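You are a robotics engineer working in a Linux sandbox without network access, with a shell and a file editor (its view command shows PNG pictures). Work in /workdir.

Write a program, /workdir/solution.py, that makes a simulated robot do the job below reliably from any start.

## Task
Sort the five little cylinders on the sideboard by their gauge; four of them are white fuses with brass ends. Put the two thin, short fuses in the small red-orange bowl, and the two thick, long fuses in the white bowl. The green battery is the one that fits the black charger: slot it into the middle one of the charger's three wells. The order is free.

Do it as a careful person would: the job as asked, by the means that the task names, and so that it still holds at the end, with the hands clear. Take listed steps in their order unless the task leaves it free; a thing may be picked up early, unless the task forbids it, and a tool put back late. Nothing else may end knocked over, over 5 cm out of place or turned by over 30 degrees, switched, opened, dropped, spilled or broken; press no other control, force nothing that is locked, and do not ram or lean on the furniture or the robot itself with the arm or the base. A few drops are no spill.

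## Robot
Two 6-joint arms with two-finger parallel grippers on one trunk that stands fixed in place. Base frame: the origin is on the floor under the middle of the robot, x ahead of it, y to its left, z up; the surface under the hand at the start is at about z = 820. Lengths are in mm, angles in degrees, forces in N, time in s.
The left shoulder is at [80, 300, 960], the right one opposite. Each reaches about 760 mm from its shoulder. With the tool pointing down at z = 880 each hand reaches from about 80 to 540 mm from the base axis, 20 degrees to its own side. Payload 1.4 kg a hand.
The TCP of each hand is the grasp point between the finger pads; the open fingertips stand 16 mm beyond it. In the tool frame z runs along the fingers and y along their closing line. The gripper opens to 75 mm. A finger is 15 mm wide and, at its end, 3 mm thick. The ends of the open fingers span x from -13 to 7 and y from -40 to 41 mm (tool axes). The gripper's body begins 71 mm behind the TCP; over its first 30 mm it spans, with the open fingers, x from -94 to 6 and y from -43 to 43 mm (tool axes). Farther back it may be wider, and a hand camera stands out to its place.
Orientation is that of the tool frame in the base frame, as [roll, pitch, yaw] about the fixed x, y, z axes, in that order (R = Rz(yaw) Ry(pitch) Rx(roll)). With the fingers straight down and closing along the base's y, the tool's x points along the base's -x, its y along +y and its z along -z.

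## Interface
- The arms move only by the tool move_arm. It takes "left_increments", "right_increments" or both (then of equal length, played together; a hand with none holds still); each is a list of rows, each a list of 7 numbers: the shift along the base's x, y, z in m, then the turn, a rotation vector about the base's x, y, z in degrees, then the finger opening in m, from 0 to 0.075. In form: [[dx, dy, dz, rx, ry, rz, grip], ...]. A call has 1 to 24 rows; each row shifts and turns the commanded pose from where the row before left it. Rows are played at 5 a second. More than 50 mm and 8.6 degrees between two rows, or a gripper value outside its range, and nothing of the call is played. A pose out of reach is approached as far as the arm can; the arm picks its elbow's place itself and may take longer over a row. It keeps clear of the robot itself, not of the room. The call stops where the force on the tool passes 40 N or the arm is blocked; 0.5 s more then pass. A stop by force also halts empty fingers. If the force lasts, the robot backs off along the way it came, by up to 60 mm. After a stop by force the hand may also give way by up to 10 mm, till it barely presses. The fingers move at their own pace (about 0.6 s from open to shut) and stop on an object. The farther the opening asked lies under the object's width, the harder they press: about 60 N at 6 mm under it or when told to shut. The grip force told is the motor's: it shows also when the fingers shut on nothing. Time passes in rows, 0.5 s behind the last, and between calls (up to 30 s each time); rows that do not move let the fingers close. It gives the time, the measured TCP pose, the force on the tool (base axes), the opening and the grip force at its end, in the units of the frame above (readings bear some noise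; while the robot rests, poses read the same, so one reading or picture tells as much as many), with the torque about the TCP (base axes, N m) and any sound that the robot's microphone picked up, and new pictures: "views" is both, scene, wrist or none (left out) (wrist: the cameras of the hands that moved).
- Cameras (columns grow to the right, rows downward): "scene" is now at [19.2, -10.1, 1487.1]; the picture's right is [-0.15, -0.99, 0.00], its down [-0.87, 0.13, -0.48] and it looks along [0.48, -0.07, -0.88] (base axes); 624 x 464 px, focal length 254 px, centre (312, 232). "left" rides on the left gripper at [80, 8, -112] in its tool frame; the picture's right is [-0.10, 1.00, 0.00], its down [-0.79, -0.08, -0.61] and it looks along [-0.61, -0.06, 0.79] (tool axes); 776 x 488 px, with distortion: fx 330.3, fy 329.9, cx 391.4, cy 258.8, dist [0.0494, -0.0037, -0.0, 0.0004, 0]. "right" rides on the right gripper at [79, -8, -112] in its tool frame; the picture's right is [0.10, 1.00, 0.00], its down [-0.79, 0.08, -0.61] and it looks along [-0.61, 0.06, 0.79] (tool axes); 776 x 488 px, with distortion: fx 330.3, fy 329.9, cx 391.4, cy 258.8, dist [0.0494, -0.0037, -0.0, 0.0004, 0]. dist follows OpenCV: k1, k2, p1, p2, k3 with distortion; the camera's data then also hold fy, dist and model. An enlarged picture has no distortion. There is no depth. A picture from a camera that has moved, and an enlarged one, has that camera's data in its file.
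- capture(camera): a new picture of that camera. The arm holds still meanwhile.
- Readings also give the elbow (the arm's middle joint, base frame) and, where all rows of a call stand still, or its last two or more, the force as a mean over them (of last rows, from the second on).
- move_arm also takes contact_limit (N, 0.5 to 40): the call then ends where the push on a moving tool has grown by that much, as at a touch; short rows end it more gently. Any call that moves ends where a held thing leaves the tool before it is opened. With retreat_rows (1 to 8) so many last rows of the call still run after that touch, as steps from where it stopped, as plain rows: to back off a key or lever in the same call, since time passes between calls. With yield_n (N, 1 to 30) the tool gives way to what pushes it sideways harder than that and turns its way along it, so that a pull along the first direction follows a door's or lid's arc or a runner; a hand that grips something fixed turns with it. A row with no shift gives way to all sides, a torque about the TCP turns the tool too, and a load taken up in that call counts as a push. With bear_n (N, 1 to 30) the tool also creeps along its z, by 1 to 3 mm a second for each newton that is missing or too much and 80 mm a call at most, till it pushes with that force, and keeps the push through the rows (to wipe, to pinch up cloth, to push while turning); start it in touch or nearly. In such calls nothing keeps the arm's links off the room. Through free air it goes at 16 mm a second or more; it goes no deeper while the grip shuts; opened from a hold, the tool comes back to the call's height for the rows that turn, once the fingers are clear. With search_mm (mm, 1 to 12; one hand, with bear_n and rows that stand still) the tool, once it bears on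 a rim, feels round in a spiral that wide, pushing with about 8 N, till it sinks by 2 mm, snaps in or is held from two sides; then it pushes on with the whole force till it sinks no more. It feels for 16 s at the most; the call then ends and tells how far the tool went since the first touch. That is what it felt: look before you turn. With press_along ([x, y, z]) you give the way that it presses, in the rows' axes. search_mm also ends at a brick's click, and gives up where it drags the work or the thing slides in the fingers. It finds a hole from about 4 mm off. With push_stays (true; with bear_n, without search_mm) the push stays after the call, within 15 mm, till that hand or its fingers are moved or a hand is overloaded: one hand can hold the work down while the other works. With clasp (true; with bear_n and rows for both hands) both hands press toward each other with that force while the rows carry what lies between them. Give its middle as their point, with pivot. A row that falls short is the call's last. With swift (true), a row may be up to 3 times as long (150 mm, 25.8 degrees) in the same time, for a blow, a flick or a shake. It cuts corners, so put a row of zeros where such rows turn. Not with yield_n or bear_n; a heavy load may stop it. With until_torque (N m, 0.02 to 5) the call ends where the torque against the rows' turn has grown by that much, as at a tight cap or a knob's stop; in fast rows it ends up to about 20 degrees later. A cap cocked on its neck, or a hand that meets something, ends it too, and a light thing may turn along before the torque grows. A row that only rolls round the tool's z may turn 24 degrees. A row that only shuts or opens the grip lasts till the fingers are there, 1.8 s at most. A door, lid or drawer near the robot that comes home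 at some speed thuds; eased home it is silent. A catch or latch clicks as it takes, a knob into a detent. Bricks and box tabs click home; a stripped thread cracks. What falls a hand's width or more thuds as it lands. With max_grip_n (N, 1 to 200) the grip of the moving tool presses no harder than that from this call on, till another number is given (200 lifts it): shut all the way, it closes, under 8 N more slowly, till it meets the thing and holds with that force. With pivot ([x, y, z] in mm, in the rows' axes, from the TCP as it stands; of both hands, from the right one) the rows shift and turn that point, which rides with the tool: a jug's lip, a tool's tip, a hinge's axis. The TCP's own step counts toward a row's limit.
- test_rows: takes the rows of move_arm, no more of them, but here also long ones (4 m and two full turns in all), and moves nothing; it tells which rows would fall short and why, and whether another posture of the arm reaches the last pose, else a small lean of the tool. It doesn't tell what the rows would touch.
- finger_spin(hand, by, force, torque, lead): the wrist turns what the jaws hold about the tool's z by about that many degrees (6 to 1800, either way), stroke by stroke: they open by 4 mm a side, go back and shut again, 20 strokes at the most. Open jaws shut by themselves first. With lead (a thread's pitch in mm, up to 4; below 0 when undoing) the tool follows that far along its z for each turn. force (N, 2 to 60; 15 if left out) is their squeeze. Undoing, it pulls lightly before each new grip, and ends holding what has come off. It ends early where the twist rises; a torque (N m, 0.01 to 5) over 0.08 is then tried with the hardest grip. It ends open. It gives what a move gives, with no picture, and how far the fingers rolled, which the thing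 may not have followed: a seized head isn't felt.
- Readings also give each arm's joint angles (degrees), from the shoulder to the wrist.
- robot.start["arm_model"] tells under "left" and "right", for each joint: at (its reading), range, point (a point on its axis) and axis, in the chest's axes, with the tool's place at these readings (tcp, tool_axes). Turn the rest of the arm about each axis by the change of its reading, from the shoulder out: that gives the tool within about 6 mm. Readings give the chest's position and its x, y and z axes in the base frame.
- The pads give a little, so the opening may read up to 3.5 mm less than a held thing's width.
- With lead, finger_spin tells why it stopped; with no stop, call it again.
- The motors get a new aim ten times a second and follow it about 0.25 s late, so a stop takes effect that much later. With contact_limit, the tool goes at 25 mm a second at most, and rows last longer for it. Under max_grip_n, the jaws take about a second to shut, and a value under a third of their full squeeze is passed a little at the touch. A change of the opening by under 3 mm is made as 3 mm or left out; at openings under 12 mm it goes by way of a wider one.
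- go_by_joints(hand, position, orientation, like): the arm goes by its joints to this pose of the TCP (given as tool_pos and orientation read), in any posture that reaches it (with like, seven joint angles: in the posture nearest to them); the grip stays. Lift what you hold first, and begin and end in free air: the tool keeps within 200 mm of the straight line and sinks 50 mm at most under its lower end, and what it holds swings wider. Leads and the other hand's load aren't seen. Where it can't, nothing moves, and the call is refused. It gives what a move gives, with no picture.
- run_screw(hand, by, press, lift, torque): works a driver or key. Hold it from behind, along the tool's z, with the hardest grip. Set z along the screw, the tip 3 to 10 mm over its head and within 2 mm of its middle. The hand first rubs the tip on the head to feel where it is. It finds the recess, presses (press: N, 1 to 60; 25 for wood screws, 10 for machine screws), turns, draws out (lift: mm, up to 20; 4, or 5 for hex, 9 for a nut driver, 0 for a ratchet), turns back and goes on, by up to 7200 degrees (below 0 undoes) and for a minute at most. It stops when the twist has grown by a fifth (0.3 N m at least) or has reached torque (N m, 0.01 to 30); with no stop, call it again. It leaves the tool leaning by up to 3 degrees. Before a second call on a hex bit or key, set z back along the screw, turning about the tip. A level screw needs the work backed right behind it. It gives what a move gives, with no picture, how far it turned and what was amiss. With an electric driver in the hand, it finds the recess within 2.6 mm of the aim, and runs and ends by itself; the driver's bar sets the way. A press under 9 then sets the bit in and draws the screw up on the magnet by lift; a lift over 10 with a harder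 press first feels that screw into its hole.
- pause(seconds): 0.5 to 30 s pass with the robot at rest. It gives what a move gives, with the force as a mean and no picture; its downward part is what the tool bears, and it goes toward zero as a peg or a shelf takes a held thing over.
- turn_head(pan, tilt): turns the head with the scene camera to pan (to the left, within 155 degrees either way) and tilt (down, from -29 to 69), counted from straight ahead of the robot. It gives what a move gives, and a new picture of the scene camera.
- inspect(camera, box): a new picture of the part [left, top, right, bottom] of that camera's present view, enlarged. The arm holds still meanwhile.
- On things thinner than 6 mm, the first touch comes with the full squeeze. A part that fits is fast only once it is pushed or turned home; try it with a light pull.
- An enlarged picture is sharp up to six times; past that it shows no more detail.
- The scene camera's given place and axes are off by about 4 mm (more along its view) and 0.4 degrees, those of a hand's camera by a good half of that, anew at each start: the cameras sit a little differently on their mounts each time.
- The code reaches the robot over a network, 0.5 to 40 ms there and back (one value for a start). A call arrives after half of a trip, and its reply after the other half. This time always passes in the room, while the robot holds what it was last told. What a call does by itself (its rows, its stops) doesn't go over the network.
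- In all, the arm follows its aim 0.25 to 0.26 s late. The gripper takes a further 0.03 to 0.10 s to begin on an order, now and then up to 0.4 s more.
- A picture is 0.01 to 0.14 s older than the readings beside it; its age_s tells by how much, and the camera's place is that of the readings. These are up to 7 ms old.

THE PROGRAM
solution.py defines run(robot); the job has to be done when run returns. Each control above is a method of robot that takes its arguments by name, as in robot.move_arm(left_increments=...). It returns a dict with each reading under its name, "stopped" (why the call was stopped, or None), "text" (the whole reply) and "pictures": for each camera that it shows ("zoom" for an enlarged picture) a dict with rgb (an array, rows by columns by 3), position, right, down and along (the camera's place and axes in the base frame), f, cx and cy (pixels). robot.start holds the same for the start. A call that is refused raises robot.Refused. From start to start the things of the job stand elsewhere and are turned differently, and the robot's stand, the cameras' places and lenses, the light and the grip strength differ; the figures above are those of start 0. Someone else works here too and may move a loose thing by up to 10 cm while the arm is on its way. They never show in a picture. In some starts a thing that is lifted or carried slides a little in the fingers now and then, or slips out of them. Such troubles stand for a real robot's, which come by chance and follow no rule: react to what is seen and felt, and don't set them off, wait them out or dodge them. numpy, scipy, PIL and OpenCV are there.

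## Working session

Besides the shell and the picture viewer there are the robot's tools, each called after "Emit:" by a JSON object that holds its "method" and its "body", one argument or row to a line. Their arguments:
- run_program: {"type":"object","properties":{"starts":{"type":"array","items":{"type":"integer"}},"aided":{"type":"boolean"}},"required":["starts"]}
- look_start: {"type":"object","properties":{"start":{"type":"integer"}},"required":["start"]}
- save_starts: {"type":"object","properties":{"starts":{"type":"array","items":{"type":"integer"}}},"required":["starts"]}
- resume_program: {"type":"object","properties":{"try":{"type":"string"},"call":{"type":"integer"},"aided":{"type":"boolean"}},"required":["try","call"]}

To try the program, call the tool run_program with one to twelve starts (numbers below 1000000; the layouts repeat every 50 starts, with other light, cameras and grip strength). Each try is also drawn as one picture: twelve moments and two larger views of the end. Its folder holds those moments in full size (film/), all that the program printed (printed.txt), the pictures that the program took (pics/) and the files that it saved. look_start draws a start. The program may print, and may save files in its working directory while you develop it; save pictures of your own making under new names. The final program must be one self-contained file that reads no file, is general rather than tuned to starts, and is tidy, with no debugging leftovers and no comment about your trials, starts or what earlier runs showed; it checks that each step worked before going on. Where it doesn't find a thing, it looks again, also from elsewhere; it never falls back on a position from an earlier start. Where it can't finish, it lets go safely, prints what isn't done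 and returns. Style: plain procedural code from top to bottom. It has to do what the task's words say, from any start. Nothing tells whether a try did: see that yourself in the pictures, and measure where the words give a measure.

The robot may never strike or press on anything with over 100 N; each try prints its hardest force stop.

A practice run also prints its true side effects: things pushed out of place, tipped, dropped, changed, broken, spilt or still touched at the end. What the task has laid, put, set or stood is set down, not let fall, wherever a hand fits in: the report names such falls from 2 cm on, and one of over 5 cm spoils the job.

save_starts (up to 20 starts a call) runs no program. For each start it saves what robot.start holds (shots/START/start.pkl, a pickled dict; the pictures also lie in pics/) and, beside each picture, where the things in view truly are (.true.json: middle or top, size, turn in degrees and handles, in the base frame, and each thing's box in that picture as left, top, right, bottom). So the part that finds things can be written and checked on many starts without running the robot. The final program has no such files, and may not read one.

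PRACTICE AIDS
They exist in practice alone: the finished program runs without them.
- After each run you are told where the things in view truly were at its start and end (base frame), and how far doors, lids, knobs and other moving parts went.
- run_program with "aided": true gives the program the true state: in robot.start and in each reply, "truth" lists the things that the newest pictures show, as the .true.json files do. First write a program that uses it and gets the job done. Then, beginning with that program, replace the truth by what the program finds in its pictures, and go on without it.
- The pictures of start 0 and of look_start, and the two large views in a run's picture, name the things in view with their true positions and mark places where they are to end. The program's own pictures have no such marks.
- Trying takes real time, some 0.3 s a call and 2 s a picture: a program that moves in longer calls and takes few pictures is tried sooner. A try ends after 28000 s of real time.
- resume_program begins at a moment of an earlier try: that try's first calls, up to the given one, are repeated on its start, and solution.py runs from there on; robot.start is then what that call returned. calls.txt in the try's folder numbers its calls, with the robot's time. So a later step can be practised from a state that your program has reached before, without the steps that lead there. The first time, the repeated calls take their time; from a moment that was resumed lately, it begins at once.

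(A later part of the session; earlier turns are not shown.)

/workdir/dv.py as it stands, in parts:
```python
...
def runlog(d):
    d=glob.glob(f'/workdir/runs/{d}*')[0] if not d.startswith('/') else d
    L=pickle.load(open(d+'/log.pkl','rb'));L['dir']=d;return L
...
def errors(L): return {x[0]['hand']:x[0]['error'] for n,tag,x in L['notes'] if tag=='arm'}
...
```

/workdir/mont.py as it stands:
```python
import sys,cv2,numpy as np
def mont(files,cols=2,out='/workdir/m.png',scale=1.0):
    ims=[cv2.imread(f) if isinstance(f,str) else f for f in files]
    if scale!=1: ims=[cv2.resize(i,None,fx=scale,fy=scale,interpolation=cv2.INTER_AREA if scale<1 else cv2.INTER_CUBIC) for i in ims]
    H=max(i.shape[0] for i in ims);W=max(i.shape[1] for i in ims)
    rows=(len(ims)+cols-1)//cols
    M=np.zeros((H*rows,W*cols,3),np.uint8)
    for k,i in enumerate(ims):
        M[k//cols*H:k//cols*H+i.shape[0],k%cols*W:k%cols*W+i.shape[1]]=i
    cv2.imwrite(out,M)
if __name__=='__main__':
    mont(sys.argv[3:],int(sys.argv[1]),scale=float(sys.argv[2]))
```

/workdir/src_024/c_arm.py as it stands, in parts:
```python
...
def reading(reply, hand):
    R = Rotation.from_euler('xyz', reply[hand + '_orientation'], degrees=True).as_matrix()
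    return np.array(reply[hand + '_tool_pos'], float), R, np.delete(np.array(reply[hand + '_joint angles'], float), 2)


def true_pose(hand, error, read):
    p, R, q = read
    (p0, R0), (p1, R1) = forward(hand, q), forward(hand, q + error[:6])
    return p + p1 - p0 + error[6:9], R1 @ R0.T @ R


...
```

```bash
cd /workdir && cat src/d_plan.py; cat src/c_arm.py
```

```text
# ---------------------------------------------------------------- planning

def box_distance(excess):
    return np.linalg.norm(np.maximum(excess, 0), axis=-1) + np.minimum(excess.max(-1), 0)


def distance(P, t):
    """How far the points P are from a thing, below zero within it."""
    d = P - t['c']
    if t['kind'] in TUBES:
        radius, half = TUBES[t['kind']]
        along = d @ t['a']
        across = np.linalg.norm(d - along[..., None] * t['a'], axis=-1)
        return box_distance(np.stack([across - radius, np.abs(along) - half], -1)) + t.get('gives_way', 0)
    if t['kind'] in BOWLS:
        radius, height = BOWLS[t['kind']]
        r, z = np.hypot(d[..., 0], d[..., 1]), d[..., 2]
        inside = np.array([[0, 4], [0.45 * radius, 4], [KNEE[0] * radius - 2.5, KNEE[1] * height + 1.5],
                           [radius - 3, height]])
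        hollow = np.min([(z - z0) * dr - (r - r0) * dz
                         for (r0, z0), (dr, dz) in zip(inside, unit(np.diff(inside, axis=0)))], 0)
        over = np.hypot(z - height, np.maximum(np.abs(r - radius + 1.5) - 1.5, 0))
        return np.where(z > height, over, np.maximum(hollow, r - radius))
    d = d @ charger_axes(t)
    body, switch = (box_distance(np.maximum(low - d, d - high)) for low, high in (CHARGER_BOX, SWITCH_BOX))
    return np.minimum(body, switch - 3)


def gripper_points(opening):
    corners = np.vstack([FINGER, FINGER[:1]])
    profile = np.vstack([np.linspace(a, b, int(np.linalg.norm(b - a) / 7) + 1, endpoint=False)
                         for a, b in zip(corners, corners[1:])])
    bracket = np.vstack([np.linspace([8, y, -90], [76, y, -120], 8) for y in (-20, 0, 20)])
    boxes = [np.column_stack(grid(*np.linspace(low, high, n).T)) for (low, high), n in ((PALM, 3), (CAMERA_BOX, 2))]
    return np.vstack([finger_points(opening, -1, profile), finger_points(opening, 1, profile), bracket] + boxes)


def surface_points(t):
    radius, half = TUBES[t['kind']]
    across = unit(np.cross(t['a'], np.eye(3)[np.argmin(np.abs(t['a']))]))
    ring = spin(np.outer(np.arange(0, 360, 36), t['a'])) @ across * radius
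    return (t['c'] + np.linspace(-half, half, 9)[:, None, None] * t['a'] + ring).reshape(-1, 3)


def clearance(P, things, limit=25.0):
    """For each cloud of points, its distance from the things."""
    least = np.full(P.shape[:-2], limit)
    for t in things if P.size else ():
        if distance(P.reshape(-1, 3)[::7], t).min() < limit + 40:
            least = np.minimum(least, distance(P, t).min(-1))
    return least


def gripper_clearance(p, R, opening, things):
    """For many poses, the room between the gripper and the things; the fingertips may touch the table."""
    points = gripper_points(opening)
    P = p[:, None] + points @ R.transpose(0, 2, 1)
    room = clearance(P, things)
    room = np.minimum(room, P[:, points[:, 2] < -25, 2].min(1) - TABLE - 3)
    return np.where(P[..., 2].min(1) < TABLE + 0.5, -1, room)


def joints_for(arm, p, R):
    """What the joints have to read for a true pose."""
    return inverse(arm['hand'], p - arm['error'][6:9], R) - arm['error'][:6]


def slack(arm, p, R):
    """How many degrees the joints have to spare in a true pose, below zero out of reach."""
    q = joints_for(arm, p, R)
    spare = np.minimum(q - JOINT_LOW, JOINT_HIGH - q)
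    elbow = q[..., 2] + min(arm['error'][2], 0) - JOINT_LOW[2]
    return np.minimum(spare.min(-1), 0.4 * elbow)


def tool_poses(held_c, held_a, c, a, closing):
    """The tool poses that put a cylinder, given in the tool's axes, at c along a, with the jaws along closing."""
    def axes(x, y):
        x, y = np.broadcast_arrays(x, y)
        z = unit(np.cross(x, y))
        return np.stack([x, np.cross(z, x), z], -1)

    R = axes(a, closing) @ np.swapaxes(axes(held_a, np.eye(3)[1]), -1, -2)
    return c - (R @ held_c[..., None])[..., 0], R


def level_closing(a, lean):
    """The jaws' line for a lying cylinder whose direction a is the tool's x, leaning about it."""
    lean = np.radians(lean)[..., None]
    return np.cross(a, UP) * np.cos(lean) + UP * np.sin(lean)


def in_tool(t, p, R):
    return dict(t, c=(t['c'] - p) @ R, a=t['a'] @ R)


def in_base(t, p, R):
    return dict(t, c=p + R @ t['c'], a=R @ t['a'])


def standing(t):
    return abs(t['a'][2]) > 0.7


def ranked(arm, p, R, opening, things, cost, least_room):
    """The poses that the arm reaches with room to spare, the best first: (index, cost)."""
    spare = slack(arm, p, R)
    index = np.flatnonzero(spare > 3)
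    room = gripper_clearance(p[index], R[index], opening, things)
    cost = cost[index] + 0.12 * np.maximum(9 - room, 0) ** 2 + 0.1 * np.maximum(10 - spare[index], 0) ** 2
    return [(index[i], cost[i]) for i in np.argsort(cost) if room[i] > least_room]


def upright_grips(arm, t):
    """Poses that take the standing battery by its upper end: places, axes, costs, pitches."""
    tilt, swing = grid(range(25, 61, 5), range(-60, 61, 15))
    R = tool_frame(bearing(t['c'] - shoulder(arm['hand'])) + swing, tilt)
    return t['c'] + 16 * UP - R @ [0, 0, 4], R, 0.03 * np.abs(swing), tilt


def lying_grips(t, opening, twist):
    """Poses that take a lying cylinder, with the jaws twisted about the vertical: places, axes, costs, pitches."""
    radius = TUBES[t['kind']][0]
    flip, pitch, lean, offset = grid((-1, 1), range(-30, 56, 5), range(-20, 21, 5), (-16, -8, 0, 8, 16))
    a = flip[:, None] * (about(2, twist) @ t['a'])
    p, R = tool_poses(np.array([0.5, 0, 8.5]), about(1, pitch)[..., 0], t['c'] + np.outer(offset * flip, t['a']),
                      a, level_closing(a, lean))
    tips = np.vstack([finger_points(opening, side, FINGER[1:3]) for side in (-1, 1)])
    raised = np.cross(R[..., 1], a)
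    tip_height = p[:, 2] + (tips @ R[:, 2].T).min(0)
    p = p + raised * ((t['c'][2] - radius + 1 - tip_height) / raised[:, 2])[:, None]
    grip = -np.einsum('nij,kj,ni->nk', R, tips, raised).min(1) - np.sum((p - t['c']) * raised, 1)
    cost = (0.04 * np.abs(pitch - 10) + 0.08 * np.abs(lean) + 0.15 * np.abs(offset) + 0.2 * abs(twist)
            + 50 * np.maximum(0.78 - grip / radius, 0) ** 2)
    by_plus_end = (t['kind'] == 'battery') & (twist == 0) & (pitch == -30) & (flip == -1) & (offset == -16)
    keep = (grip > 2) & ((np.abs(offset) < 1.2 * radius) | by_plus_end)
    return p[keep], R[keep], cost[keep], (pitch - 100 * by_plus_end)[keep]


def behind_bowls(t, eyes, things):
    """For many places of a camera, how much of a cylinder the bowls hide from it."""
    P = axis_points(t)
    sight = eyes[:, None] - P
    hidden = np.zeros(sight.shape[:2], bool)
    for bowl in things:
        if bowl['kind'] in BOWLS and not within(t, bowl):
            radius, height = BOWLS[bowl['kind']]
            crossing = P + sight * (TABLE + height - P[:, 2:]) / np.maximum(sight[..., 2:], 1)
            hidden |= np.linalg.norm((crossing - bowl['c'])[..., :2], axis=-1) < radius + 3
    return hidden.mean(1)


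def grasps(arm, t, things, twists=(0,)):
    """The ways in which an arm can take a cylinder, the best for each pitch, the best first."""
    found = []
    for twist in twists:
        obstacles = [u for u in things if u is not t] + [dict(t, gives_way=3)] * (twist != 0)
        for gap, price in ((17, 0.6), (11, 0), (6, 2), (3.5, 6)):
            opening = min(2 * (TUBES[t['kind']][0] + gap) + 0.6 * abs(twist), 75.0)
            p, R, cost, pitch = upright_grips(arm, t) if standing(t) else lying_grips(t, opening, twist)
            stretched = np.clip((45 - joints_for(arm, p, R)[:, 2]) / 15, 0, 1)  # such an arm moves in jerks
            unseen = behind_bowls(t, p + LAST_LOOK * UP + R @ CAMERA, things)
            cost = cost + price + 0.4 * stretched * (17 - gap) + 40 * unseen
            for plan in arm['failed']:
                if overlap(plan['thing'], t):
                    cost = cost + 3 + 8 * (np.linalg.norm(spin_of(R @ plan['R'].T), axis=1) < 12)
            for i, total in ranked(arm, p, R, opening, obstacles, cost, 1.5):
                found.append({'hand': arm['hand'], 'thing': t, 'p': p[i], 'R': R[i], 'opening': opening,
                              'cost': total, 'pitch': pitch[i]})
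    best = {}
    for grasp in sorted(found, key=lambda g: g['cost']):
        best.setdefault(grasp['pitch'], grasp)
    return [dict(grasp, held=gripped(t, grasp['p'], grasp['R'])) for grasp in best.values()]


def gripped(t, p, R):
    """A cylinder in the tool's axes, once the jaws have centred it."""
    held = in_tool(t, p, R)
    way = 1 if t['kind'] == 'battery' else np.sign(held['a'][0])
    return thing(t['kind'], held['c'] * [1, 0, 1], way * held['a'] * [1, 0, 1])


def release_opening(held):
    return 2 * TUBES[held['kind']][0] + 8


def best_put(arm, held, c, a, closing, things, cost, least_room=1.5):
    p, R = tool_poses(held['c'], held['a'], c, a, closing)
    for i, total in ranked(arm, p, R, release_opening(held), things, cost, least_room):
        return {'p': p[i], 'R': R[i], 'cost': total, 'thing': in_base(held, p[i], R[i])}
    return None


def put_in_bowl(arm, held, bowl, things):
    """The pose that holds a fuse lowest in a bowl, beside what lies there; the fingers may brush that aside."""
    radius = TUBES[held['kind']][0]
    outward = bearing(bowl['c'] - shoulder(arm['hand']))
    inside = [t for t in things if t['kind'] in TUBES and within(t, bowl)]
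    turns = list(range(-105, 106, 15)) + [(bearing(t['a']) - outward + 90) % 180 - 90 for t in inside]
    turn, aside = grid(turns, np.arange(-6, 6.1) * 0.45 * radius if inside else np.array([-1, 0, 1]) * radius)
    a = -heading(outward + turn)
    c = bowl['c'] + np.cross(UP, a) * aside[:, None] + (radius + 4) * UP
    body = surface_points(thing(held['kind'], np.zeros(3), [1, 0, 0])) @ about(2, bearing(a)).transpose(0, 2, 1)
    for _ in range(12):
        c[:, 2] += np.maximum(1 - clearance(c[:, None] + body, [bowl] + inside), 0)
    i, lean, extra = grid(range(len(c)), range(-30, 31, 10), (0, 4, 9))
    i = i.astype(int)
    cost = 0.4 * (c[i, 2] + extra - c[:, 2].min()) + 0.02 * np.abs(turn[i]) + 0.04 * np.abs(lean)
    keep = cost < 10
    i = i[keep]
    if bowl['kind'] == 'white':  # a hand that leans far sees its rim only against the pale wall
        cost += max(np.degrees(np.arcsin(-held['a'][2])) - 37, 0)
    things = [dict(t, gives_way=9) if within(t, bowl) else t for t in things]
    return best_put(arm, held, c[i] + extra[keep, None] * UP, a[i], level_closing(a[i], lean[keep]), things, cost[keep])


def put_in_well(arm, held, charger, things):
    """The pose that holds the battery deep in the middle well."""
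    swing, short = grid(range(-40, 41, 5), (1, 3, 5, 7, 9))
    azimuth = bearing(charger['c'] - shoulder(arm['hand'])) + swing
    c = charger['c'] + (25 - WELL_DEPTH + short)[:, None] * UP
    p, R = tool_poses(held['c'], held['a'], c, UP, heading(azimuth + 90))
    spare_above = slack(arm, p + (WELL_DEPTH + 8 - short)[:, None] * UP, R)
    cost = 0.04 * np.abs(swing) + 1.2 * short + 0.06 * np.maximum(10 - spare_above, 0) ** 2
    keep = spare_above > 2
    return best_put(arm, held, c[keep], UP, heading(azimuth[keep] + 90), things, cost[keep])


def put_in_goal(arm, held, things):
    goal = first(things, GOAL[held['kind']])
    if goal is None:
        return None
    if held['kind'] != 'battery':
        return put_in_bowl(arm, held, goal, things)
    return put_in_well(arm, held, goal, things) if holds_upright(held) else None


def holds_upright(held):
    """Whether the battery is held so that the hand can stand it on its minus end."""
    return held['kind'] == 'battery' and held['a'][0] < -0.3 and held['a'][2] < -0.35 and held['c'] @ held['a'] < -8


def put_on_table(arm, held, spot, yaw, things):
    """The pose that sets a cylinder down on the table: standing if it is held so, else lying along yaw."""
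    if holds_upright(held):
        swing, = grid(range(-45, 46, 15))
        closing = heading(bearing(spot - shoulder(arm['hand'])) + swing + 90)
        return best_put(arm, held, spot + 26 * UP, UP, closing, things, 0.03 * np.abs(swing), 4)
    flip, lean, extra = grid((-1, 1), range(-15, 16, 5), (1, 3))
    a = flip[:, None] * heading(yaw)
    c = spot + (TUBES[held['kind']][0] + extra)[:, None] * UP
    closing = level_closing(a * np.sign(held['a'][0]), lean)
    return best_put(arm, held, c, a, closing, things, 0.08 * np.abs(lean) + 0.3 * extra, 4)


def first(things, kind):
    return next((t for t in things if t['kind'] == kind), None)


def within(t, goal):
    reach = BOWLS[goal['kind']][0] - 8 if goal['kind'] in BOWLS else 7
    return np.linalg.norm((t['c'] - goal['c'])[:2]) < reach


def direct_plan(arms, t, things):
    """The best grasp by which one arm takes a cylinder to its goal."""
    best = None
    goal = first(things, GOAL[t['kind']])
    others = [u for u in things if u is not t]
    for arm in arms:
        if np.linalg.norm((goal['c'] - shoulder(arm['hand']))[:2]) > 730:
            continue
        for grasp in grasps(arm, t, things):
            if best and grasp['cost'] + best['put_cost'] * 0.5 > best['cost']:
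                break
            put = put_in_goal(arm, grasp['held'], others)
            if put and (best is None or grasp['cost'] + put['cost'] < best['cost']):
                best = dict(grasp, cost=grasp['cost'] + put['cost'], put_cost=put['cost'], relay=None)
    return best


def relay_plan(arms, t, things, spots, twists):
    """The best grasp by which a cylinder gets to a free spot from where it can be taken to its goal."""
    others = [u for u in things if u is not t]
    goal = first(things, GOAL[t['kind']])
    offers = sorted((g for arm in arms for g in grasps(arm, t, things, twists)), key=lambda g: g['cost'])[:6]
    nearer = min(arms, key=lambda arm: np.linalg.norm(goal['c'] - shoulder(arm['hand'])))
    plans = []
    for spot in spots[:4]:
        outward = bearing(spot - shoulder(nearer['hand']))
        for turn in (0,) if standing(t) else (90, 60, -60) if t['kind'] == 'battery' else (0, 30, -30, 60, -60, 90):
            options = []
            for grasp in offers:
                arm = next(arm for arm in arms if arm['hand'] == grasp['hand'])
                put = put_on_table(arm, grasp['held'], spot, outward + turn, others)
                if put:
                    options.append((grasp['cost'] + put['cost'], grasp, put['thing']))
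            if options:
                cost, grasp, laid = min(options, key=lambda option: option[0])
                onward = direct_plan(arms, laid, others + [laid])
                if onward:
                    plans.append(dict(grasp, cost=cost + onward['cost'] + 4, relay=(spot, outward + turn)))
        if plans:
            break
    return min(plans, key=lambda plan: plan['cost'], default=None)


# ---------------------------------------------------------------- the arms' true poses

def reading(reply, hand):
    R = Rotation.from_euler('xyz', reply[hand + '_orientation'], degrees=True).as_matrix()
    return np.array(reply[hand + '_tool_pos'], float), R, np.delete(np.array(reply[hand + '_joint angles'], float), 2)


def true_pose(hand, error, read):
    p, R, q = read
    (p0, R0), (p1, R1) = forward(hand, q), forward(hand, q + error[:6])
    return p + p1 - p0 + error[6:9], R1 @ R0.T @ R


def camera_pose(hand, error, read, mount):
    p, R = true_pose(hand, error, read)
    return {'p': p + R @ (mount[0] + error[9:12]), 'R': R @ spin(error[12:]) @ mount[1]}


def finger_points(opening, side, profile=FINGER):
    """Points on the inner and the outer face of a finger, in the tool's axes."""
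    x, z = profile.T
    thickness = np.interp(z, [-63, 0, 16], [25, 7, 3])
    return np.vstack([np.column_stack([x, side * (opening / 2 + 0 * z + y), z]) for y in (0, thickness)])


def hand_view(picture, reply, hand, error):
    """The view of a hand's camera at its true pose, with the fingers masked."""
    view = view_of(picture)
    read = reading(reply, hand)
    view.update(read=read, mount=(read[1].T @ (view['p'] - read[0]), read[1].T @ view['R']), whole=view['clear'].copy())
    opening = reply[hand + '_gripper_width']
    for part in (finger_points(opening, -1), finger_points(opening, 1), np.column_stack(grid(*PALM.T))):
        hide(view, read[0] + part @ read[1].T)
    view.update(camera_pose(hand, error, read, view['mount']))
    return view


def nudged(view, x, pivot):
    turn = spin(x[3:])
    return dict(view, p=pivot + turn @ (view['p'] - pivot) + x[:3], R=turn @ view['R'])


def aim_roughly(view, things, pivot):
    """Turn and shift a view until the coloured spots of the map fall on those of its picture."""
    spots = {}
    for t in things:
        if t['kind'] in CAPS:
            cap = (TUBES[t['kind']][1] - CAPS[t['kind']] / 2) * t['a']
            spots.setdefault('brass', []).extend([t['c'] + cap, t['c'] - cap])
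        elif t['kind'] == 'battery':
            spots['green'] = [t['c']]
        elif t['kind'] == 'charger':
            spots['red'] = [t['c'] + charger_axes(t) @ SWITCH_BOX.mean(0)]

    def cost(x):
        moved = nudged(view, x, pivot)
        hits = sum(sample(maps[name], project(moved, np.array(spots[name])), 1, 'constant').sum() for name in spots)
        return 1e-4 * x[:3] @ x[:3] + 1e-4 * x[3:] @ x[3:] - hits

    turns = np.arange(-7.5, 8, 2.5)
    starts = np.column_stack(grid([0], [0], [0], turns, turns, turns))
    for blur, keep in ((14, 4), (7, 1)):
        maps = {name: cv2.GaussianBlur(tint(view, name), (0, 0), blur)
                - cv2.GaussianBlur(tint(view, name), (0, 0), 2.5 * blur) for name in spots}
        starts = [minimize(cost, x, method='Powell', options={'xtol': 0.05, 'ftol': 1e-3}).x
                  for x in sorted(starts, key=cost)[:keep]]
    return nudged(view, starts[0], pivot)


def aim_finely(view, things, pivot, spread, reaches, start=np.zeros(6)):
    """Turn and shift a view until the things' outlines lie on its edges; gives it with those edges."""
    things = [t for t in things if (t['c'] - view['p']) @ view['R'][:, 2] > 60]
    x, match = start / spread, None
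    for reach in reaches if things else ():
        moved = nudged(view, x * spread, pivot)
        match = [np.vstack(column) for column in zip(*[edges(moved, t, reach) for t in things])]
        x = least_squares(lambda y: np.r_[y, 0.5 * misfit(nudged(view, y * spread, pivot), *match, reach / 2)],
                          x, ftol=1e-4).x
    return nudged(view, x * spread, pivot), match


def sighting(view, things):
    """The edges by which a hand's view is tied to the map, or None where it shows too little."""
    pivot = view['read'][0]
    view, _ = aim_finely(aim_roughly(view, things, pivot), things, pivot, np.repeat([5.0, 2.0], 3), (6, 4, 2))
    seen = [t for t in things if likeness(view, t)[0] > 0.5]
    if len(seen) < 2:
        return None
    view, match = aim_finely(view, seen, pivot, np.repeat([5.0, 2.0], 3), (2, 1))
    return {key: view[key] for key in ('read', 'mount', 'f', 'centre')}, match


def fit_error(hand, error, sightings):
    """The arm's errors that best explain all its sightings, and each sighting's misfit in pixels."""
    def misfits(x, tolerance):
        poses = [camera_pose(hand, x * ERROR_SPREAD, view['read'], view['mount']) for view, _ in sightings]
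        return [misfit(dict(view, **pose), *match, tolerance) for pose, (view, match) in zip(poses, sightings)]

    x = error / ERROR_SPREAD
    for tolerance in (20.0, 1.5):
        x = least_squares(lambda y: np.r_[y, 0.15 * np.concatenate(misfits(y, tolerance))], x, ftol=1e-5).x
    return x * ERROR_SPREAD, [np.median(np.abs(m)) for m in misfits(x, 20.0)]
```

```bash
cd /workdir && cat devtail.py && cat dv.py | head -80 && ls runs | tail -30 && cat z7.py
```

```text
# ==== development wrapper ====
import pickle as _pickle, traceback as _tb, time as _time
cv2.setNumThreads(1)
_run=run;_L={'calls':[],'notes':[],'out':None}
def _f(x,d=0):
    if isinstance(x,np.ndarray): return '['+' '.join('%.1f'%v if abs(v)>1 or x.size>3 else '%.2f'%v for v in x.ravel())+']' if x.size<=15 and x.shape!=(3,3) else '~'
    if isinstance(x,(float,np.floating)): return '%.2f'%x
    if isinstance(x,dict):
        if 'kind' in x: return '<%s %s %s %s>'%(x['kind'],_f(x['c']),_f(x['a']),'%.2f'%x['score'] if 'score' in x else '')
        if 'error' in x: return x['hand']
        if 'rgb' in x: return 'view'
        return '{'+' '.join('%s=%s'%(k,_f(v)) for k,v in x.items() if k not in ('R',))+'}'
    if isinstance(x,(list,tuple)): return '('+' '.join(_f(v) for v in x)+')'
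    return str(x)
def _say(*a):
    print('%3d'%len(_L['calls']),*[_f(x) for x in a],file=_L['out'],flush=True)
def _wrap(name,before=None,after=None):
    fn=globals().get(name)
    if fn is None: return
    def w(*a,**k):
        if before: _say('>'+name,*before(*a,**k))
        try: r=fn(*a,**k)
        except Trouble as e:
            if not hasattr(e,'said'): e.said=1;_say('!! TROUBLE in',name,str(e))
            raise
        if after:
            x=after(r,*a,**k)
            if len(x): _say(' '+name,*x)
        return r
    globals()[name]=w
def _err(arm,p,R):
    P,Q=pose_of(arm);return P-p,spin_of(Q@R.T)
def _lead(arm): return 'lead',arm['command'][0]-reading(arm['reply'],arm['hand'])[0],'F',np.array(arm['reply'][arm['hand']+'_force'])
def _keep(tag,*x): _L['notes'].append((len(_L['calls']),tag,x))
def _lite(v): return {k:(None if k in('rgb',) else {} if k=='tints' else cv2.imencode('.png',x)[1] if k in ('clear','whole') else x) for k,x in v.items()}
def _arm(a): return {k:v for k,v in a.items() if k not in('robot','reply')}
_wrap('survey',None,lambda r,*a,**k:(_keep('survey',r[0]),r[0])[1:])
_wrap('calibrate',None,lambda r,arm,*a:(_keep('arm',_arm(arm)),arm['hand'],arm['error'])[1:])
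_wrap('examine',None,lambda r,*a:(r,))
_wrap('choose',None,lambda r,*a:(r,))
_wrap('pick',None,lambda r,arm,*a:(arm['held'],width_of(arm)))
_wrap('fit_error',None,lambda r,h,e,s:(np.array(r[1]),) if len(s)>=6 else ())
_wrap('find_again',None,lambda r,v,t,*a,**k:(_keep('again',t,r,v['p'],v['R']),r,'d',r['c']-t['c'])[1:])
_wrap('find_standing',None,lambda r,v,t,*a,**k:(_keep('again',t,r,v['p'],v['R']),r,'d',r['c']-t['c'])[1:])
_wrap('find_in_hand',lambda arm,*a:(arm['held'],),lambda r,arm,*a:(_keep('inhand',r),arm['held'])[1:])
_wrap('tubes_in',None,lambda r,v,b:(_keep('tubes_in',b,r),[dict(t,c=t['c']-b['c']) for t in r])[1:])
_wrap('sink',None,lambda r,arm,p,R,h,*a,**k:(h,*_err(arm,p,R),*_lead(arm)))
_wrap('feed_in',None,lambda r,arm,p,R,d:(d,r,*_err(arm,p,R),*_lead(arm)))
_wrap('centre_over',None,lambda r,arm,p,R,*a:_err(arm,p,R))
_wrap('set_down',lambda arm,p,R,*a:(in_base(arm['held'],p,R),R[:,2]))
_wrap('sight_battery',None,lambda r,arm,h,ch,*a,**k:(lambda b:(_keep('battery',b,ch),b,'foot',b['c']-25*b['a']-ch['c'],r,arm['held'])[1:])(in_base(r,*pose_of(arm))))
for _n in ('bring_to_bowl','bring_to_table','bring_to_charger','hover_over_goal','check_bowl','travel','play','look'): _wrap(_n)
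class _Spy:
    def __init__(s,robot): s.r=robot;s.start=robot.start;s.Refused=robot.Refused
    def __getattr__(s,name):
        def call(**k):
            r=getattr(s.r,name)(**k)
            e={kk:v for kk,v in r.items() if kk!='pictures'}
            e['pictures']={c:{kk:v for kk,v in p.items() if kk!='rgb'} for c,p in r.get('pictures',{}).items()}
            _L['calls'].append((name,k,e))
            if r.get('stopped') or 'out of reach' in r.get('text',''):
                _say('  STOP',r.get('stopped'),[l[:200] for l in r['text'].split('\n') if 'out of reach' in l])
            snd=[l for l in r.get('text','').split('\n') if 'sound' in l or 'heard' in l]
            if snd: _say('  SOUND',snd)
            return r
        return call
def run(robot):
    _L['out']=open('out.txt','w');_L['calls'].clear();_L['notes'].clear();t0=_time.process_time()
    try: (globals().get('experiment') or _run)(_Spy(robot))
    except Exception: _say(_tb.format_exc());print('CRASH',_tb.format_exc()[-600:])
    _say('cpu',_time.process_time()-t0)
    _pickle.dump({'calls':_L['calls'],'notes':_L['notes']},open('log.pkl','wb'))
import os,pickle,time,sys,glob,json
def load(*parts): return ''.join(open(f).read() for f in sorted(glob.glob('/workdir/src/[%s]_*.py'%''.join(parts))))
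exec(load('abcdef'))
from mont import mont
np.set_printoptions(precision=1,suppress=True,linewidth=200)
def draw(v,things,k=3,crop=None,pad=1.3,reach=1.5,chan=None,size=400):
    im=v['rgb'][...,::-1].copy()
    if chan:
        m=tint(v,chan);im=cv2.cvtColor(((m-m.min())/np.ptp(m)*255).astype(np.uint8),cv2.COLOR_GRAY2BGR)
    im[v['clear']==0]=im[v['clear']==0]//2+np.array([60,0,0],np.uint8)
    if crop is not None:
        P=np.vstack([o[1] for o in outline(v['p'],crop)]);q=project(v,P);c=(q.min(0)+q.max(0))/2;h=np.ptp(q,axis=0).max()/2*pad
        k=size/2/h;o=c-h;W=H=size
    else: o=np.zeros(2);H,W=int(im.shape[0]*k),int(im.shape[1]*k)
    im=cv2.warpAffine(im,np.array([[k,0,-k*o[0]],[0,k,-k*o[1]]]),(W,H),flags=cv2.INTER_CUBIC)
    for t in things:
        for n,P,T,N in outline(v['p'],t):
            for q in project(v,P):
                if np.abs(q).max()<3000: cv2.circle(im,tuple(int(x) for x in np.round((q-o)*k)),1,(255,0,255),-1)
        if reach:
          for q in edges(v,t,reach)[1]: cv2.circle(im,tuple(int(x) for x in np.round((q-o)*k)),1,(0,255,0),-1)
    return im
def runlog(d):
    d=glob.glob(f'/workdir/runs/{d}*')[0] if not d.startswith('/') else d
    L=pickle.load(open(d+'/log.pkl','rb'));L['dir']=d;return L
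def picture(L,n,cam=None):
    name,k,r=L['calls'][n-1]
    cam=cam or list(r['pictures'])[0]
    nums=sorted({int(os.path.basename(f).split('_')[0]) for f in glob.glob(L['dir']+'/pics/*.png')})
    later=sum(1 for c in L['calls'][n-1:] if c[2]['pictures'])
    f=L['dir']+f'/pics/{nums[-later]:03d}_{cam}.png'
    return dict(r['pictures'][cam],rgb=cv2.imread(f)[...,::-1].copy())
def errors(L): return {x[0]['hand']:x[0]['error'] for n,tag,x in L['notes'] if tag=='arm'}
def hview(L,n):
    name,k,r=L['calls'][n-1]
    if name=='inspect':
        h=k['camera']
        if h=='scene': return view_of(picture(L,n))
        r=next(c[2] for c in L['calls'][n-1::-1] if h+'_increments' in c[1])
    else: h=list(r['pictures'])[0]
    return hand_view(picture(L,n),r,h,errors(L).get(h,np.zeros(15)))
def note(L,tag,n): return [x for m,t,x in L['notes'] if t==tag and m<=n][-1]
020_start48
020_start49
021_start41
021_start44
021_start48
021_start49
022_start101
022_start104
022_start105
022_start112
022_start119
022_start121
022_start127
022_start94
023_start103
023_start107
023_start110
023_start115
023_start116
023_start151
023_start154
023_start155
024_start124
024_start144
024_start148
024_start149
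024_start153
024_start157
024_start160
024_start169
from dv import *
for d in sys.argv[1:]:
    L=runlog(d);out=open(L['dir']+'/out.txt').read().split('\n')
    S=[(m,x[0]) for m,t,x in L['notes'] if t=='survey']
    for (m,a),(n,b) in zip(S,S[1:]):
        for k in ('charger','white','red'):
            if first(a,k) and first(b,k) and np.linalg.norm(first(a,k)['c']-first(b,k)['c'])>2.5:
                ch=[l for l in out if ' choose' in l and m<=int(l.split()[0])<n]
                print(d,m,n,k,first(b,k)['c']-first(a,k)['c'],ch and ch[0][12:].split(' p=')[0]+ch[0].split('opening')[1][:32])
```

```bash
cd /workdir && grep -h "feed_in" runs/0{21,22,23,24}_*/out.txt | head -60; grep -c feed_in runs/0{17,18}_*/out.txt | head -30
```

```text
 93  feed_in 23.00 23.58 [0.35 -0.26 -23.6] [-0.15 0.37 -0.19] lead [0.50 -0.66 -6.0] F [-0.50 -0.50 0.70]
 91  feed_in 23.00 24.66 [0.49 -0.10 -24.7] [0.20 -0.28 -0.09] lead [2.2 -1.4 -6.8] F [3.1 2.2 2.7]
 83  feed_in 23.00 24.59 [0.80 0.13 -24.6] [-0.31 -0.16 0.13] lead [1.8 2.3 -5.2] F [6.3 -3.3 1.00]
 95  feed_in 23.00 23.39 [-0.69 -0.55 -23.4] [0.31 0.32 -0.04] lead [3.9 2.1 -3.1] F [-0.60 0.70 1.1]
 80  feed_in 23.00 22.66 [0.77 -1.0 -22.7] [-0.04 -0.15 -0.17] lead [4.6 1.5 -1.6] F [-15.4 -6.7 0.60]
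 87  feed_in 23.00 23.40 [0.45 0.59 -23.4] [0.01 -0.01 0.02] lead [0.48 -0.02 -6.1] F [-2.0 0.80 3.4]
121  feed_in 23.00 25.72 [1.0 0.35 -25.7] [-0.28 -0.32 -0.11] lead [-0.68 2.5 -2.2] F [-7.4 2.5 0.60]
 84  feed_in 23.00 22.20 [-0.20 -0.49 -22.2] [-0.06 0.07 -0.03] lead [1.7 0.84 -4.6] F [0.70 0.10 2.7]
 88  feed_in 23.00 22.14 [0.75 -0.09 -22.1] [-0.13 -0.05 -0.05] lead [3.7 1.9 -5.6] F [8.5 -3.9 0.90]
 84  feed_in 21.00 24.37 [-0.08 0.90 -24.4] [-0.02 0.12 -0.00] lead [2.5 -0.41 -3.0] F [-7.1 2.8 0.20]
 87  feed_in 23.00 23.41 [-0.61 0.81 -23.4] [0.07 0.40 0.07] lead [4.9 -1.4 -2.0] F [-4.7 1.00 0.90]
 84  feed_in 23.00 26.41 [-0.51 -0.98 -26.4] [-0.17 0.24 0.10] lead [2.0 -0.22 -8.5] F [-14.2 -4.7 0.30]
 88  feed_in 23.00 23.75 [-0.65 0.56 -23.7] [-0.07 0.09 -0.02] lead [5.2 -0.81 -5.0] F [-10.8 -3.6 2.2]
 87  feed_in 23.00 24.92 [0.23 0.24 -24.9] [0.04 0.09 0.09] lead [4.0 2.3 -4.4] F [-1.1 0.70 1.3]
 94  feed_in 23.00 25.24 [-0.26 0.23 -25.2] [0.05 0.07 0.06] lead [5.3 1.5 -5.9] F [-10.5 3.8 0.80]
 84  feed_in 23.00 23.15 [-0.64 -0.11 -23.1] [0.00 0.02 0.05] lead [3.1 -0.94 -5.9] F [2.1 0.80 1.5]
 91  feed_in 23.00 23.46 [-0.12 0.50 -23.5] [0.05 -0.19 0.10] lead [1.5 1.1 -7.2] F [-0.50 0.60 1.3]
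 81  feed_in 23.00 22.02 [-0.69 -0.14 -22.0] [-0.07 0.16 -0.09] lead [3.9 1.6 -5.2] F [-4.0 -1.9 0.70]
 84  feed_in 23.00 24.35 [-0.61 -0.10 -24.3] [0.14 0.10 0.00] lead [3.7 0.30 -3.8] F [-0.80 0.70 1.9]
 80  feed_in 23.00 22.25 [0.22 -0.82 -22.3] [-0.01 -0.26 0.01] lead [3.8 -0.88 -2.1] F [-7.3 2.9 0.60]
 80  feed_in 23.00 22.55 [-0.42 0.06 -22.6] [-0.16 0.18 -0.17] lead [3.7 1.6 -5.8] F [-1.00 -1.00 1.7]
 84  feed_in 23.00 2.19 [2.7 1.4 -2.2] [0.61 -1.3 0.01] lead [-6.3 -4.2 -19.0] F [12.4 5.2 2.7]
127  feed_in 23.00 25.84 [0.43 0.41 -25.8] [0.10 -0.09 0.09] lead [3.8 1.1 -3.3] F [-3.1 -1.4 2.3]
 81  feed_in 23.00 23.39 [0.30 0.37 -23.4] [0.07 0.01 0.02] lead [4.2 1.9 -7.1] F [-0.70 0.30 3.0]
 86  feed_in 23.00 1.18 [1.3 -1.2 -1.2] [-0.29 -0.45 0.04] lead [-4.1 3.4 -18.8] F [1.4 -1.3 2.8]
120  feed_in 23.00 23.10 [-0.65 -0.42 -23.1] [0.02 0.13 -0.20] lead [1.7 -0.38 -3.7] F [2.6 -0.20 1.7]
 88  feed_in 23.00 2.78 [2.6 0.48 -2.8] [0.13 -0.94 0.14] lead [-8.2 -4.9 -19.1] F [-1.2 0.40 1.1]
125  feed_in 23.00 22.67 [0.50 -0.68 -22.7] [-0.03 0.10 -0.10] lead [0.89 0.05 -8.6] F [3.6 1.5 1.4]
 77  feed_in 23.00 22.72 [0.44 -0.80 -22.7] [-0.15 -0.09 -0.07] lead [4.3 -0.24 -4.9] F [-7.1 3.9 0.10]
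 86  feed_in 23.00 23.68 [0.10 0.17 -23.7] [-0.01 0.19 -0.06] lead [1.0 1.5 -5.7] F [-4.3 1.6 2.3]
 92  feed_in 23.00 24.22 [-0.70 0.07 -24.2] [0.11 -0.11 0.20] lead [5.4 0.91 -2.2] F [2.4 -1.3 1.2]
runs/017_start51/out.txt:0
runs/018_start23/out.txt:1
runs/018_start51/out.txt:1
runs/018_start53/out.txt:1
runs/018_start56/out.txt:1
runs/018_start59/out.txt:1
runs/018_start61/out.txt:1
runs/018_start62/out.txt:1
runs/018_start77/out.txt:1
```

```bash
cd /workdir && cat > z8.py <<'E'
from dv import *
for d in sys.argv[1:]:
    L=runlog(d);out=open(L['dir']+'/out.txt').read().split('\n')
    E=errors(L)
    idx=[i for i,l in enumerate(out) if ' feed_in' in l]
    for i in idx:
        print(d);print('\n'.join(l[:230] for l in out[i-3:i+1]))
        n0=int(out[i-1].split()[0]);n1=int(out[i].split()[0])
        for n in range(n0-1,n1+1):
            name,k,r=L['calls'][n-1]
            h=[x[:-11] for x in k if x.endswith('_increments')]
            if not h: continue
            h=h[0];p,R=true_pose(h,E[h],reading(r,h))
            print('  ',n,h,'cmd',np.sum(np.array(k[h+'_increments'])[:,:3],0)*1000,'pos',p,'F',np.array(r[h+'_force']),r[h+'_gripper_width'],r['stopped'])
E
python3 z8.py 024_start153 024_start144
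```

```text
024_start153
 68  centre_over [0.62 -0.32 10.9] [0.37 -0.08 -0.35]
 72  sight_battery <battery [690.7 -73.1 891.3] [0.00 -0.01 1.00] 0.91> foot [-0.27 1.4 10.3] <battery [10.7 3.0 13.6] [-0.86 0.02 -0.51] 0.91> <battery [12.5 -0.00 10.6] [-0.87 -0.00 -0.50] >
 74  centre_over [0.38 0.35 11.2] [0.26 -0.22 0.07]
 88  feed_in 23.00 2.78 [2.6 0.48 -2.8] [0.13 -0.94 0.14] lead [-8.2 -4.9 -19.1] F [-1.2 0.40 1.1]
   73 right cmd [ 0.2 -1.3 -0. ] pos [686.  -78.8 907.2] F [-1.4 -0.5 -1.1] 12.5 None
   74 right cmd [ 0.2 -0.8 -0. ] pos [686.6 -79.2 908.3] F [5.1 2.2 0.3] 12.5 None
   75 right cmd [-0.4 -0.4 -3. ] pos [686.8 -79.5 907.8] F [-4.  -0.4 -1.2] 12.5 None
   76 right cmd [-0.6 -0.1 -3. ] pos [686.1 -79.8 905.8] F [-2.3 -0.3 -0.7] 12.5 None
   77 right cmd [ 0.1  0.2 -3. ] pos [686.7 -80.1 906.4] F [-2.6 -0.3 -0.1] 12.5 None
   78 right cmd [-0.5  0.5 -3. ] pos [686.  -79.9 904.8] F [-2.1 -0.5  0. ] 12.5 None
   79 right cmd [ 0.2  0.3 -3. ] pos [687.2 -79.5 905.1] F [1.4 0.9 1.3] 12.5 None
   80 right cmd [-1.  -0.1 -2.9] pos [686.2 -79.8 902.6] F [0.2 1.1 0.3] 12.5 None
   81 right cmd [ 0.1  0.2 -3. ] pos [685.6 -79.9 900.4] F [-5.7 -1.   0.8] 12.5 None
   82 right cmd [ 0.6  0.3 -3. ] pos [685.6 -79.9 900.1] F [-1.9 -0.5  1.2] 12.5 None
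   83 right cmd [ 0.6  0.3 -3. ] pos [685.9 -78.5 894.4] F [-0.9 -0.4  1.5] 12.5 None
   84 right cmd [ 0.3 -1.  -3. ] pos [688.2 -79.5 895. ] F [-4.8 -0.4  1.3] 12.5 None
   85 right cmd [-2.1 -0.1 -2.9] pos [688.4 -78.3 894.3] F [-10.8  -3.3  -0.6] 12.5 None
   86 right cmd [-2.3 -1.3 -2.9] pos [688.6 -77.9 894.5] F [-2.9 -1.1  1.3] 12.5 None
   87 right cmd [-2.5 -1.6 -2.9] pos [688.8 -78.9 894.7] F [1.6 0.4 1.8] 12.5 None
   88 right cmd [-2.6 -0.6 -2.5] pos [688.8 -79.1 894.4] F [-1.2  0.4  1.1] 12.5 None
024_start153
100  centre_over [-0.70 -0.11 9.2] [0.02 0.42 -0.04]
104  sight_battery <battery [689.4 -74.5 886.9] [0.02 0.01 1.00] 0.92> foot [-2.0 -0.26 5.9] <battery [8.6 -0.52 19.0] [-0.86 0.01 -0.51] 0.92> <battery [12.5 -0.00 10.6] [-0.87 -0.00 -0.50] >
106  centre_over [-0.23 0.29 0.82] [-0.19 -0.03 0.15]
125  feed_in 23.00 22.67 [0.50 -0.68 -22.7] [-0.03 0.10 -0.10] lead [0.89 0.05 -8.6] F [3.6 1.5 1.4]
   105 right cmd [ 1.3 -0.1 -0.1] pos [678.9 -78.  899.1] F [ 8.2  2.1 -0.9] 12.5 None
   106 right cmd [ 0.7 -0.2 -0. ] pos [679.4 -77.9 898.9] F [ 7.5  2.6 -0.7] 12.5 None
   107 right cmd [ 0.2 -0.3 -3. ] pos [680.  -77.  898.7] F [11.5  3.  -0.9] 12.5 None
   108 right cmd [-0.5 -1.2  0. ] pos [678.8 -79.4 896.3] F [12.9  3.3 -0.9] 12.5 None
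   109 right cmd [ 0.8  1.2 -3. ] pos [678.6 -78.6 895.8] F [-1.7 -0.6 -0.7] 12.5 None
   110 right cmd [ 1.   0.4 -3. ] pos [680.8 -77.5 902.2] F [-8.5 -2.7 -1.3] 12.5 None
   111 right cmd [-1.3 -0.7 -2.9] pos [680.7 -77.9 901.1] F [-4.7 -1.7  0.3] 12.5 None
   112 right cmd [-1.1 -0.3  0.1] pos [679.4 -78.7 899.7] F [-8.8 -2.2 -1.2] 12.5 None
   113 right cmd [ 0.2  0.5 -3. ] pos [679.7 -78.7 899.8] F [-9.4 -2.9 -0.3] 12.5 None
   114 right cmd [-0.1  0.5 -3. ] pos [680.9 -77.8 901.5] F [-0.2  0.   1.8] 12.5 None
   115 right cmd [-1.3 -0.4  0.1] pos [680.9 -78.  901.3] F [-0.1  0.1  2.2] 12.5 None
   116 right cmd [-1.3 -0.2  0.1] pos [678.4 -78.5 898.2] F [-1.1  0.3  0.6] 12.5 None
   117 right cmd [ 1.2  0.3 -0. ] pos [678.4 -78.3 898.2] F [-4.5 -1.5 -0.3] 12.5 None
   118 right cmd [ 1.2  0.1 -0. ] pos [679.4 -78.3 897.4] F [-12.7  -3.5   0. ] 12.5 None
   119 right cmd [ 0.2  0.1 -3. ] pos [681.6 -78.4 899.1] F [3.7 1.1 1.1] 12.5 None
   120 right cmd [-2.1  0.2  0. ] pos [679.8 -76.9 895.5] F [-6.2 -1.5  1.2] 12.5 None
   121 right cmd [-0.2 -1.2 -3. ] pos [679.4 -78.2 893.8] F [2.4 0.1 1. ] 12.5 None
   122 right cmd [ 0.2 -0.  -7. ] pos [679.7 -77.4 890.9] F [4.8 1.4 1.9] 12.5 None
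   123 right cmd [-0.2 -0.8 -6.9] pos [679.7 -77.7 881.7] F [ 1.  -0.1  2.7] 12.5 None
   124 right cmd [-0.1 -0.4 -6.7] pos [680.2 -78.6 876.2] F [0.1 1.1 1.8] 12.5 None
   125 right cmd [-0.6  0.5 -1.2] pos [680.1 -78.8 875.4] F [3.6 1.5 1.4] 12.5 None
024_start144
 65  centre_over [-0.41 0.70 3.3] [-0.21 0.03 -0.04]
 69  sight_battery <battery [697.3 -30.0 883.8] [0.01 0.01 1.00] 0.79> foot [-0.91 0.31 2.8] <battery [14.8 -3.0 10.8] [-0.87 0.01 -0.49] 0.79> <battery [13.7 -0.00 11.9] [-0.87 0.00 -0.50] >
 70  centre_over [-0.45 0.44 1.6] [-0.10 -0.21 -0.11]
 84  feed_in 23.00 2.19 [2.7 1.4 -2.2] [0.61 -1.3 0.01] lead [-6.3 -4.2 -19.0] F [12.4 5.2 2.7]
   70 right cmd [ 0.6 -0.7  0. ] pos [694.5 -28.3 900.8] F [ 8.6  3.9 -0.2] 12.7 None
   71 right cmd [ 0.4 -0.5 -3. ] pos [694.3 -28.1 899.8] F [-3.  -1.  -1.2] 12.7 None
   72 right cmd [ 0.7 -0.7 -3. ] pos [695.  -28.2 902.4] F [-10.9  -4.6  -1.1] 12.7 None
   73 right cmd [-0.1 -0.5 -3. ] pos [695.8 -29.  902.3] F [7.9 3.5 0.8] 12.7 None
   74 right cmd [-0.9  0.3 -3. ] pos [694.6 -29.2 898.5] F [-4.4 -1.3 -0.5] 12.7 None
   75 right cmd [ 0.4  0.4 -3. ] pos [693.8 -27.6 898.1] F [-14.1  -5.7  -0.9] 12.7 None
   76 right cmd [ 1.1 -1.2 -3. ] pos [694.6 -27.7 899.1] F [-10.1  -4.7  -1.6] 12.7 None
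   77 right cmd [ 0.3 -1.   0. ] pos [695.4 -28.8 899.7] F [-7.6 -3.5 -0.6] 12.7 None
   78 right cmd [-0.5  0.  -3. ] pos [695.8 -29.2 899.7] F [-7.  -2.9  0.3] 12.7 None
   79 right cmd [-0.9  0.4 -3. ] pos [695.4 -28.6 897.2] F [-8.3 -4.2  0.2] 12.7 None
   80 right cmd [-0.5 -0.2 -3. ] pos [695.8 -28.6 897.2] F [1.5 0.9 2.3] 12.7 None
   81 right cmd [-0.9 -0.1 -3. ] pos [696.5 -29.  896.6] F [-7.  -3.   1.6] 12.7 None
   82 right cmd [-1.6  0.3 -3. ] pos [696.9 -27.8 896.7] F [-2.  -0.3  1.4] 12.7 None
   83 right cmd [-2.  -0.9 -3. ] pos [698.  -27.1 896.2] F [-2.8 -0.8  1. ] 12.7 None
   84 right cmd [-3.1 -1.6 -3. ] pos [697.7 -27.3 897. ] F [12.4  5.2  2.7] 12.7 None
024_start144
102  centre_over [1.8 0.30 23.1] [0.29 -0.65 0.11]
106  sight_battery <battery [699.3 -29.6 903.6] [-0.02 -0.01 1.00] 0.99> foot [1.9 1.2 22.7] <battery [10.7 -3.3 16.6] [-0.86 0.01 -0.50] 0.99> <battery [13.7 -0.00 11.9] [-0.87 0.00 -0.50] >
108  centre_over [-0.40 -0.26 28.2] [-0.06 -0.25 -0.06]
127  feed_in 23.00 25.84 [0.43 0.41 -25.8] [0.10 -0.09 0.09] lead [3.8 1.1 -3.3] F [-3.1 -1.4 2.3]
   107 right cmd [-0.9 -0.8  0.1] pos [687.7 -33.2 926.9] F [-11.2  -4.5  -1.1] 12.7 None
   108 right cmd [0.8 2.  0. ] pos [688.1 -31.4 926.8] F [-9.5 -4.2 -0.4] 12.7 None
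   109 right cmd [ 0.4  0.2 -3. ] pos [689.5 -31.  923.2] F [-8.9 -3.8 -1.3] 12.7 None
   110 right cmd [-1.  -0.2 -3. ] pos [688.9 -30.5 920.8] F [-1.  -0.9  0.7] 12.7 None
   111 right cmd [-0.3 -0.7 -3. ] pos [688.4 -31.4 913.2] F [3.1 1.6 0.4] 12.7 None
   112 right cmd [ 0.1  0.2 -3. ] pos [689.  -30.3 914. ] F [9.  2.8 1.7] 12.7 None
   113 right cmd [-0.4 -0.9 -3. ] pos [689.6 -31.1 910.6] F [9.2 4.1 1.3] 12.7 None
   114 right cmd [-1.1 -0.1 -3. ] pos [687.4 -32.4 901.7] F [6.1 2.6 1. ] 12.7 None
   115 right cmd [ 1.1  1.2 -0. ] pos [687.2 -31.2 901.6] F [-12.7  -5.2  -1.1] 12.7 None
   116 right cmd [ 1.3  0.  -0. ] pos [690.1 -30.8 905. ] F [0.2 0.5 0.8] 12.7 None
   117 right cmd [-1.6 -0.3 -3. ] pos [688.1 -29.9 904.4] F [ 7.7  2.2 -0.2] 12.7 None
   118 right cmd [ 0.4 -1.3 -3. ] pos [688.9 -31.4 903.7] F [8.4 3.7 1. ] 12.7 None
   119 right cmd [-0.4  0.2 -3. ] pos [688.6 -31.6 901.8] F [0.3 0.3 1.4] 12.7 None
   120 right cmd [-0.1  0.4 -3. ] pos [688.6 -30.  901.6] F [7.  3.8 2.3] 12.7 None
   121 right cmd [-0.1 -1.2  0. ] pos [688.4 -31.4 899.7] F [-4.9 -2.1  0.8] 12.7 None
   122 right cmd [ 0.1  0.2 -3. ] pos [688.4 -31.6 898.9] F [0.5 0.2 2.3] 12.7 None
   123 right cmd [ 0.1  0.4 -3. ] pos [688.7 -31.4 896. ] F [-1.7 -0.5  2.1] 12.7 None
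   124 right cmd [-0.2  0.3 -3. ] pos [688.  -31.3 893.4] F [0.2 0.6 1.7] 12.7 None
   125 right cmd [ 0.5  0.2 -7. ] pos [688.1 -30.8 885.7] F [-0.7  0.2  2.4] 12.7 None
   126 right cmd [ 0.4 -0.3 -7. ] pos [688.3 -32.1 877.6] F [1.1 1.8 1.5] 12.7 None
   127 right cmd [ 0.3  1.  -2. ] pos [689.  -30.7 872.8] F [-3.1 -1.4  2.3] 12.7 None
```

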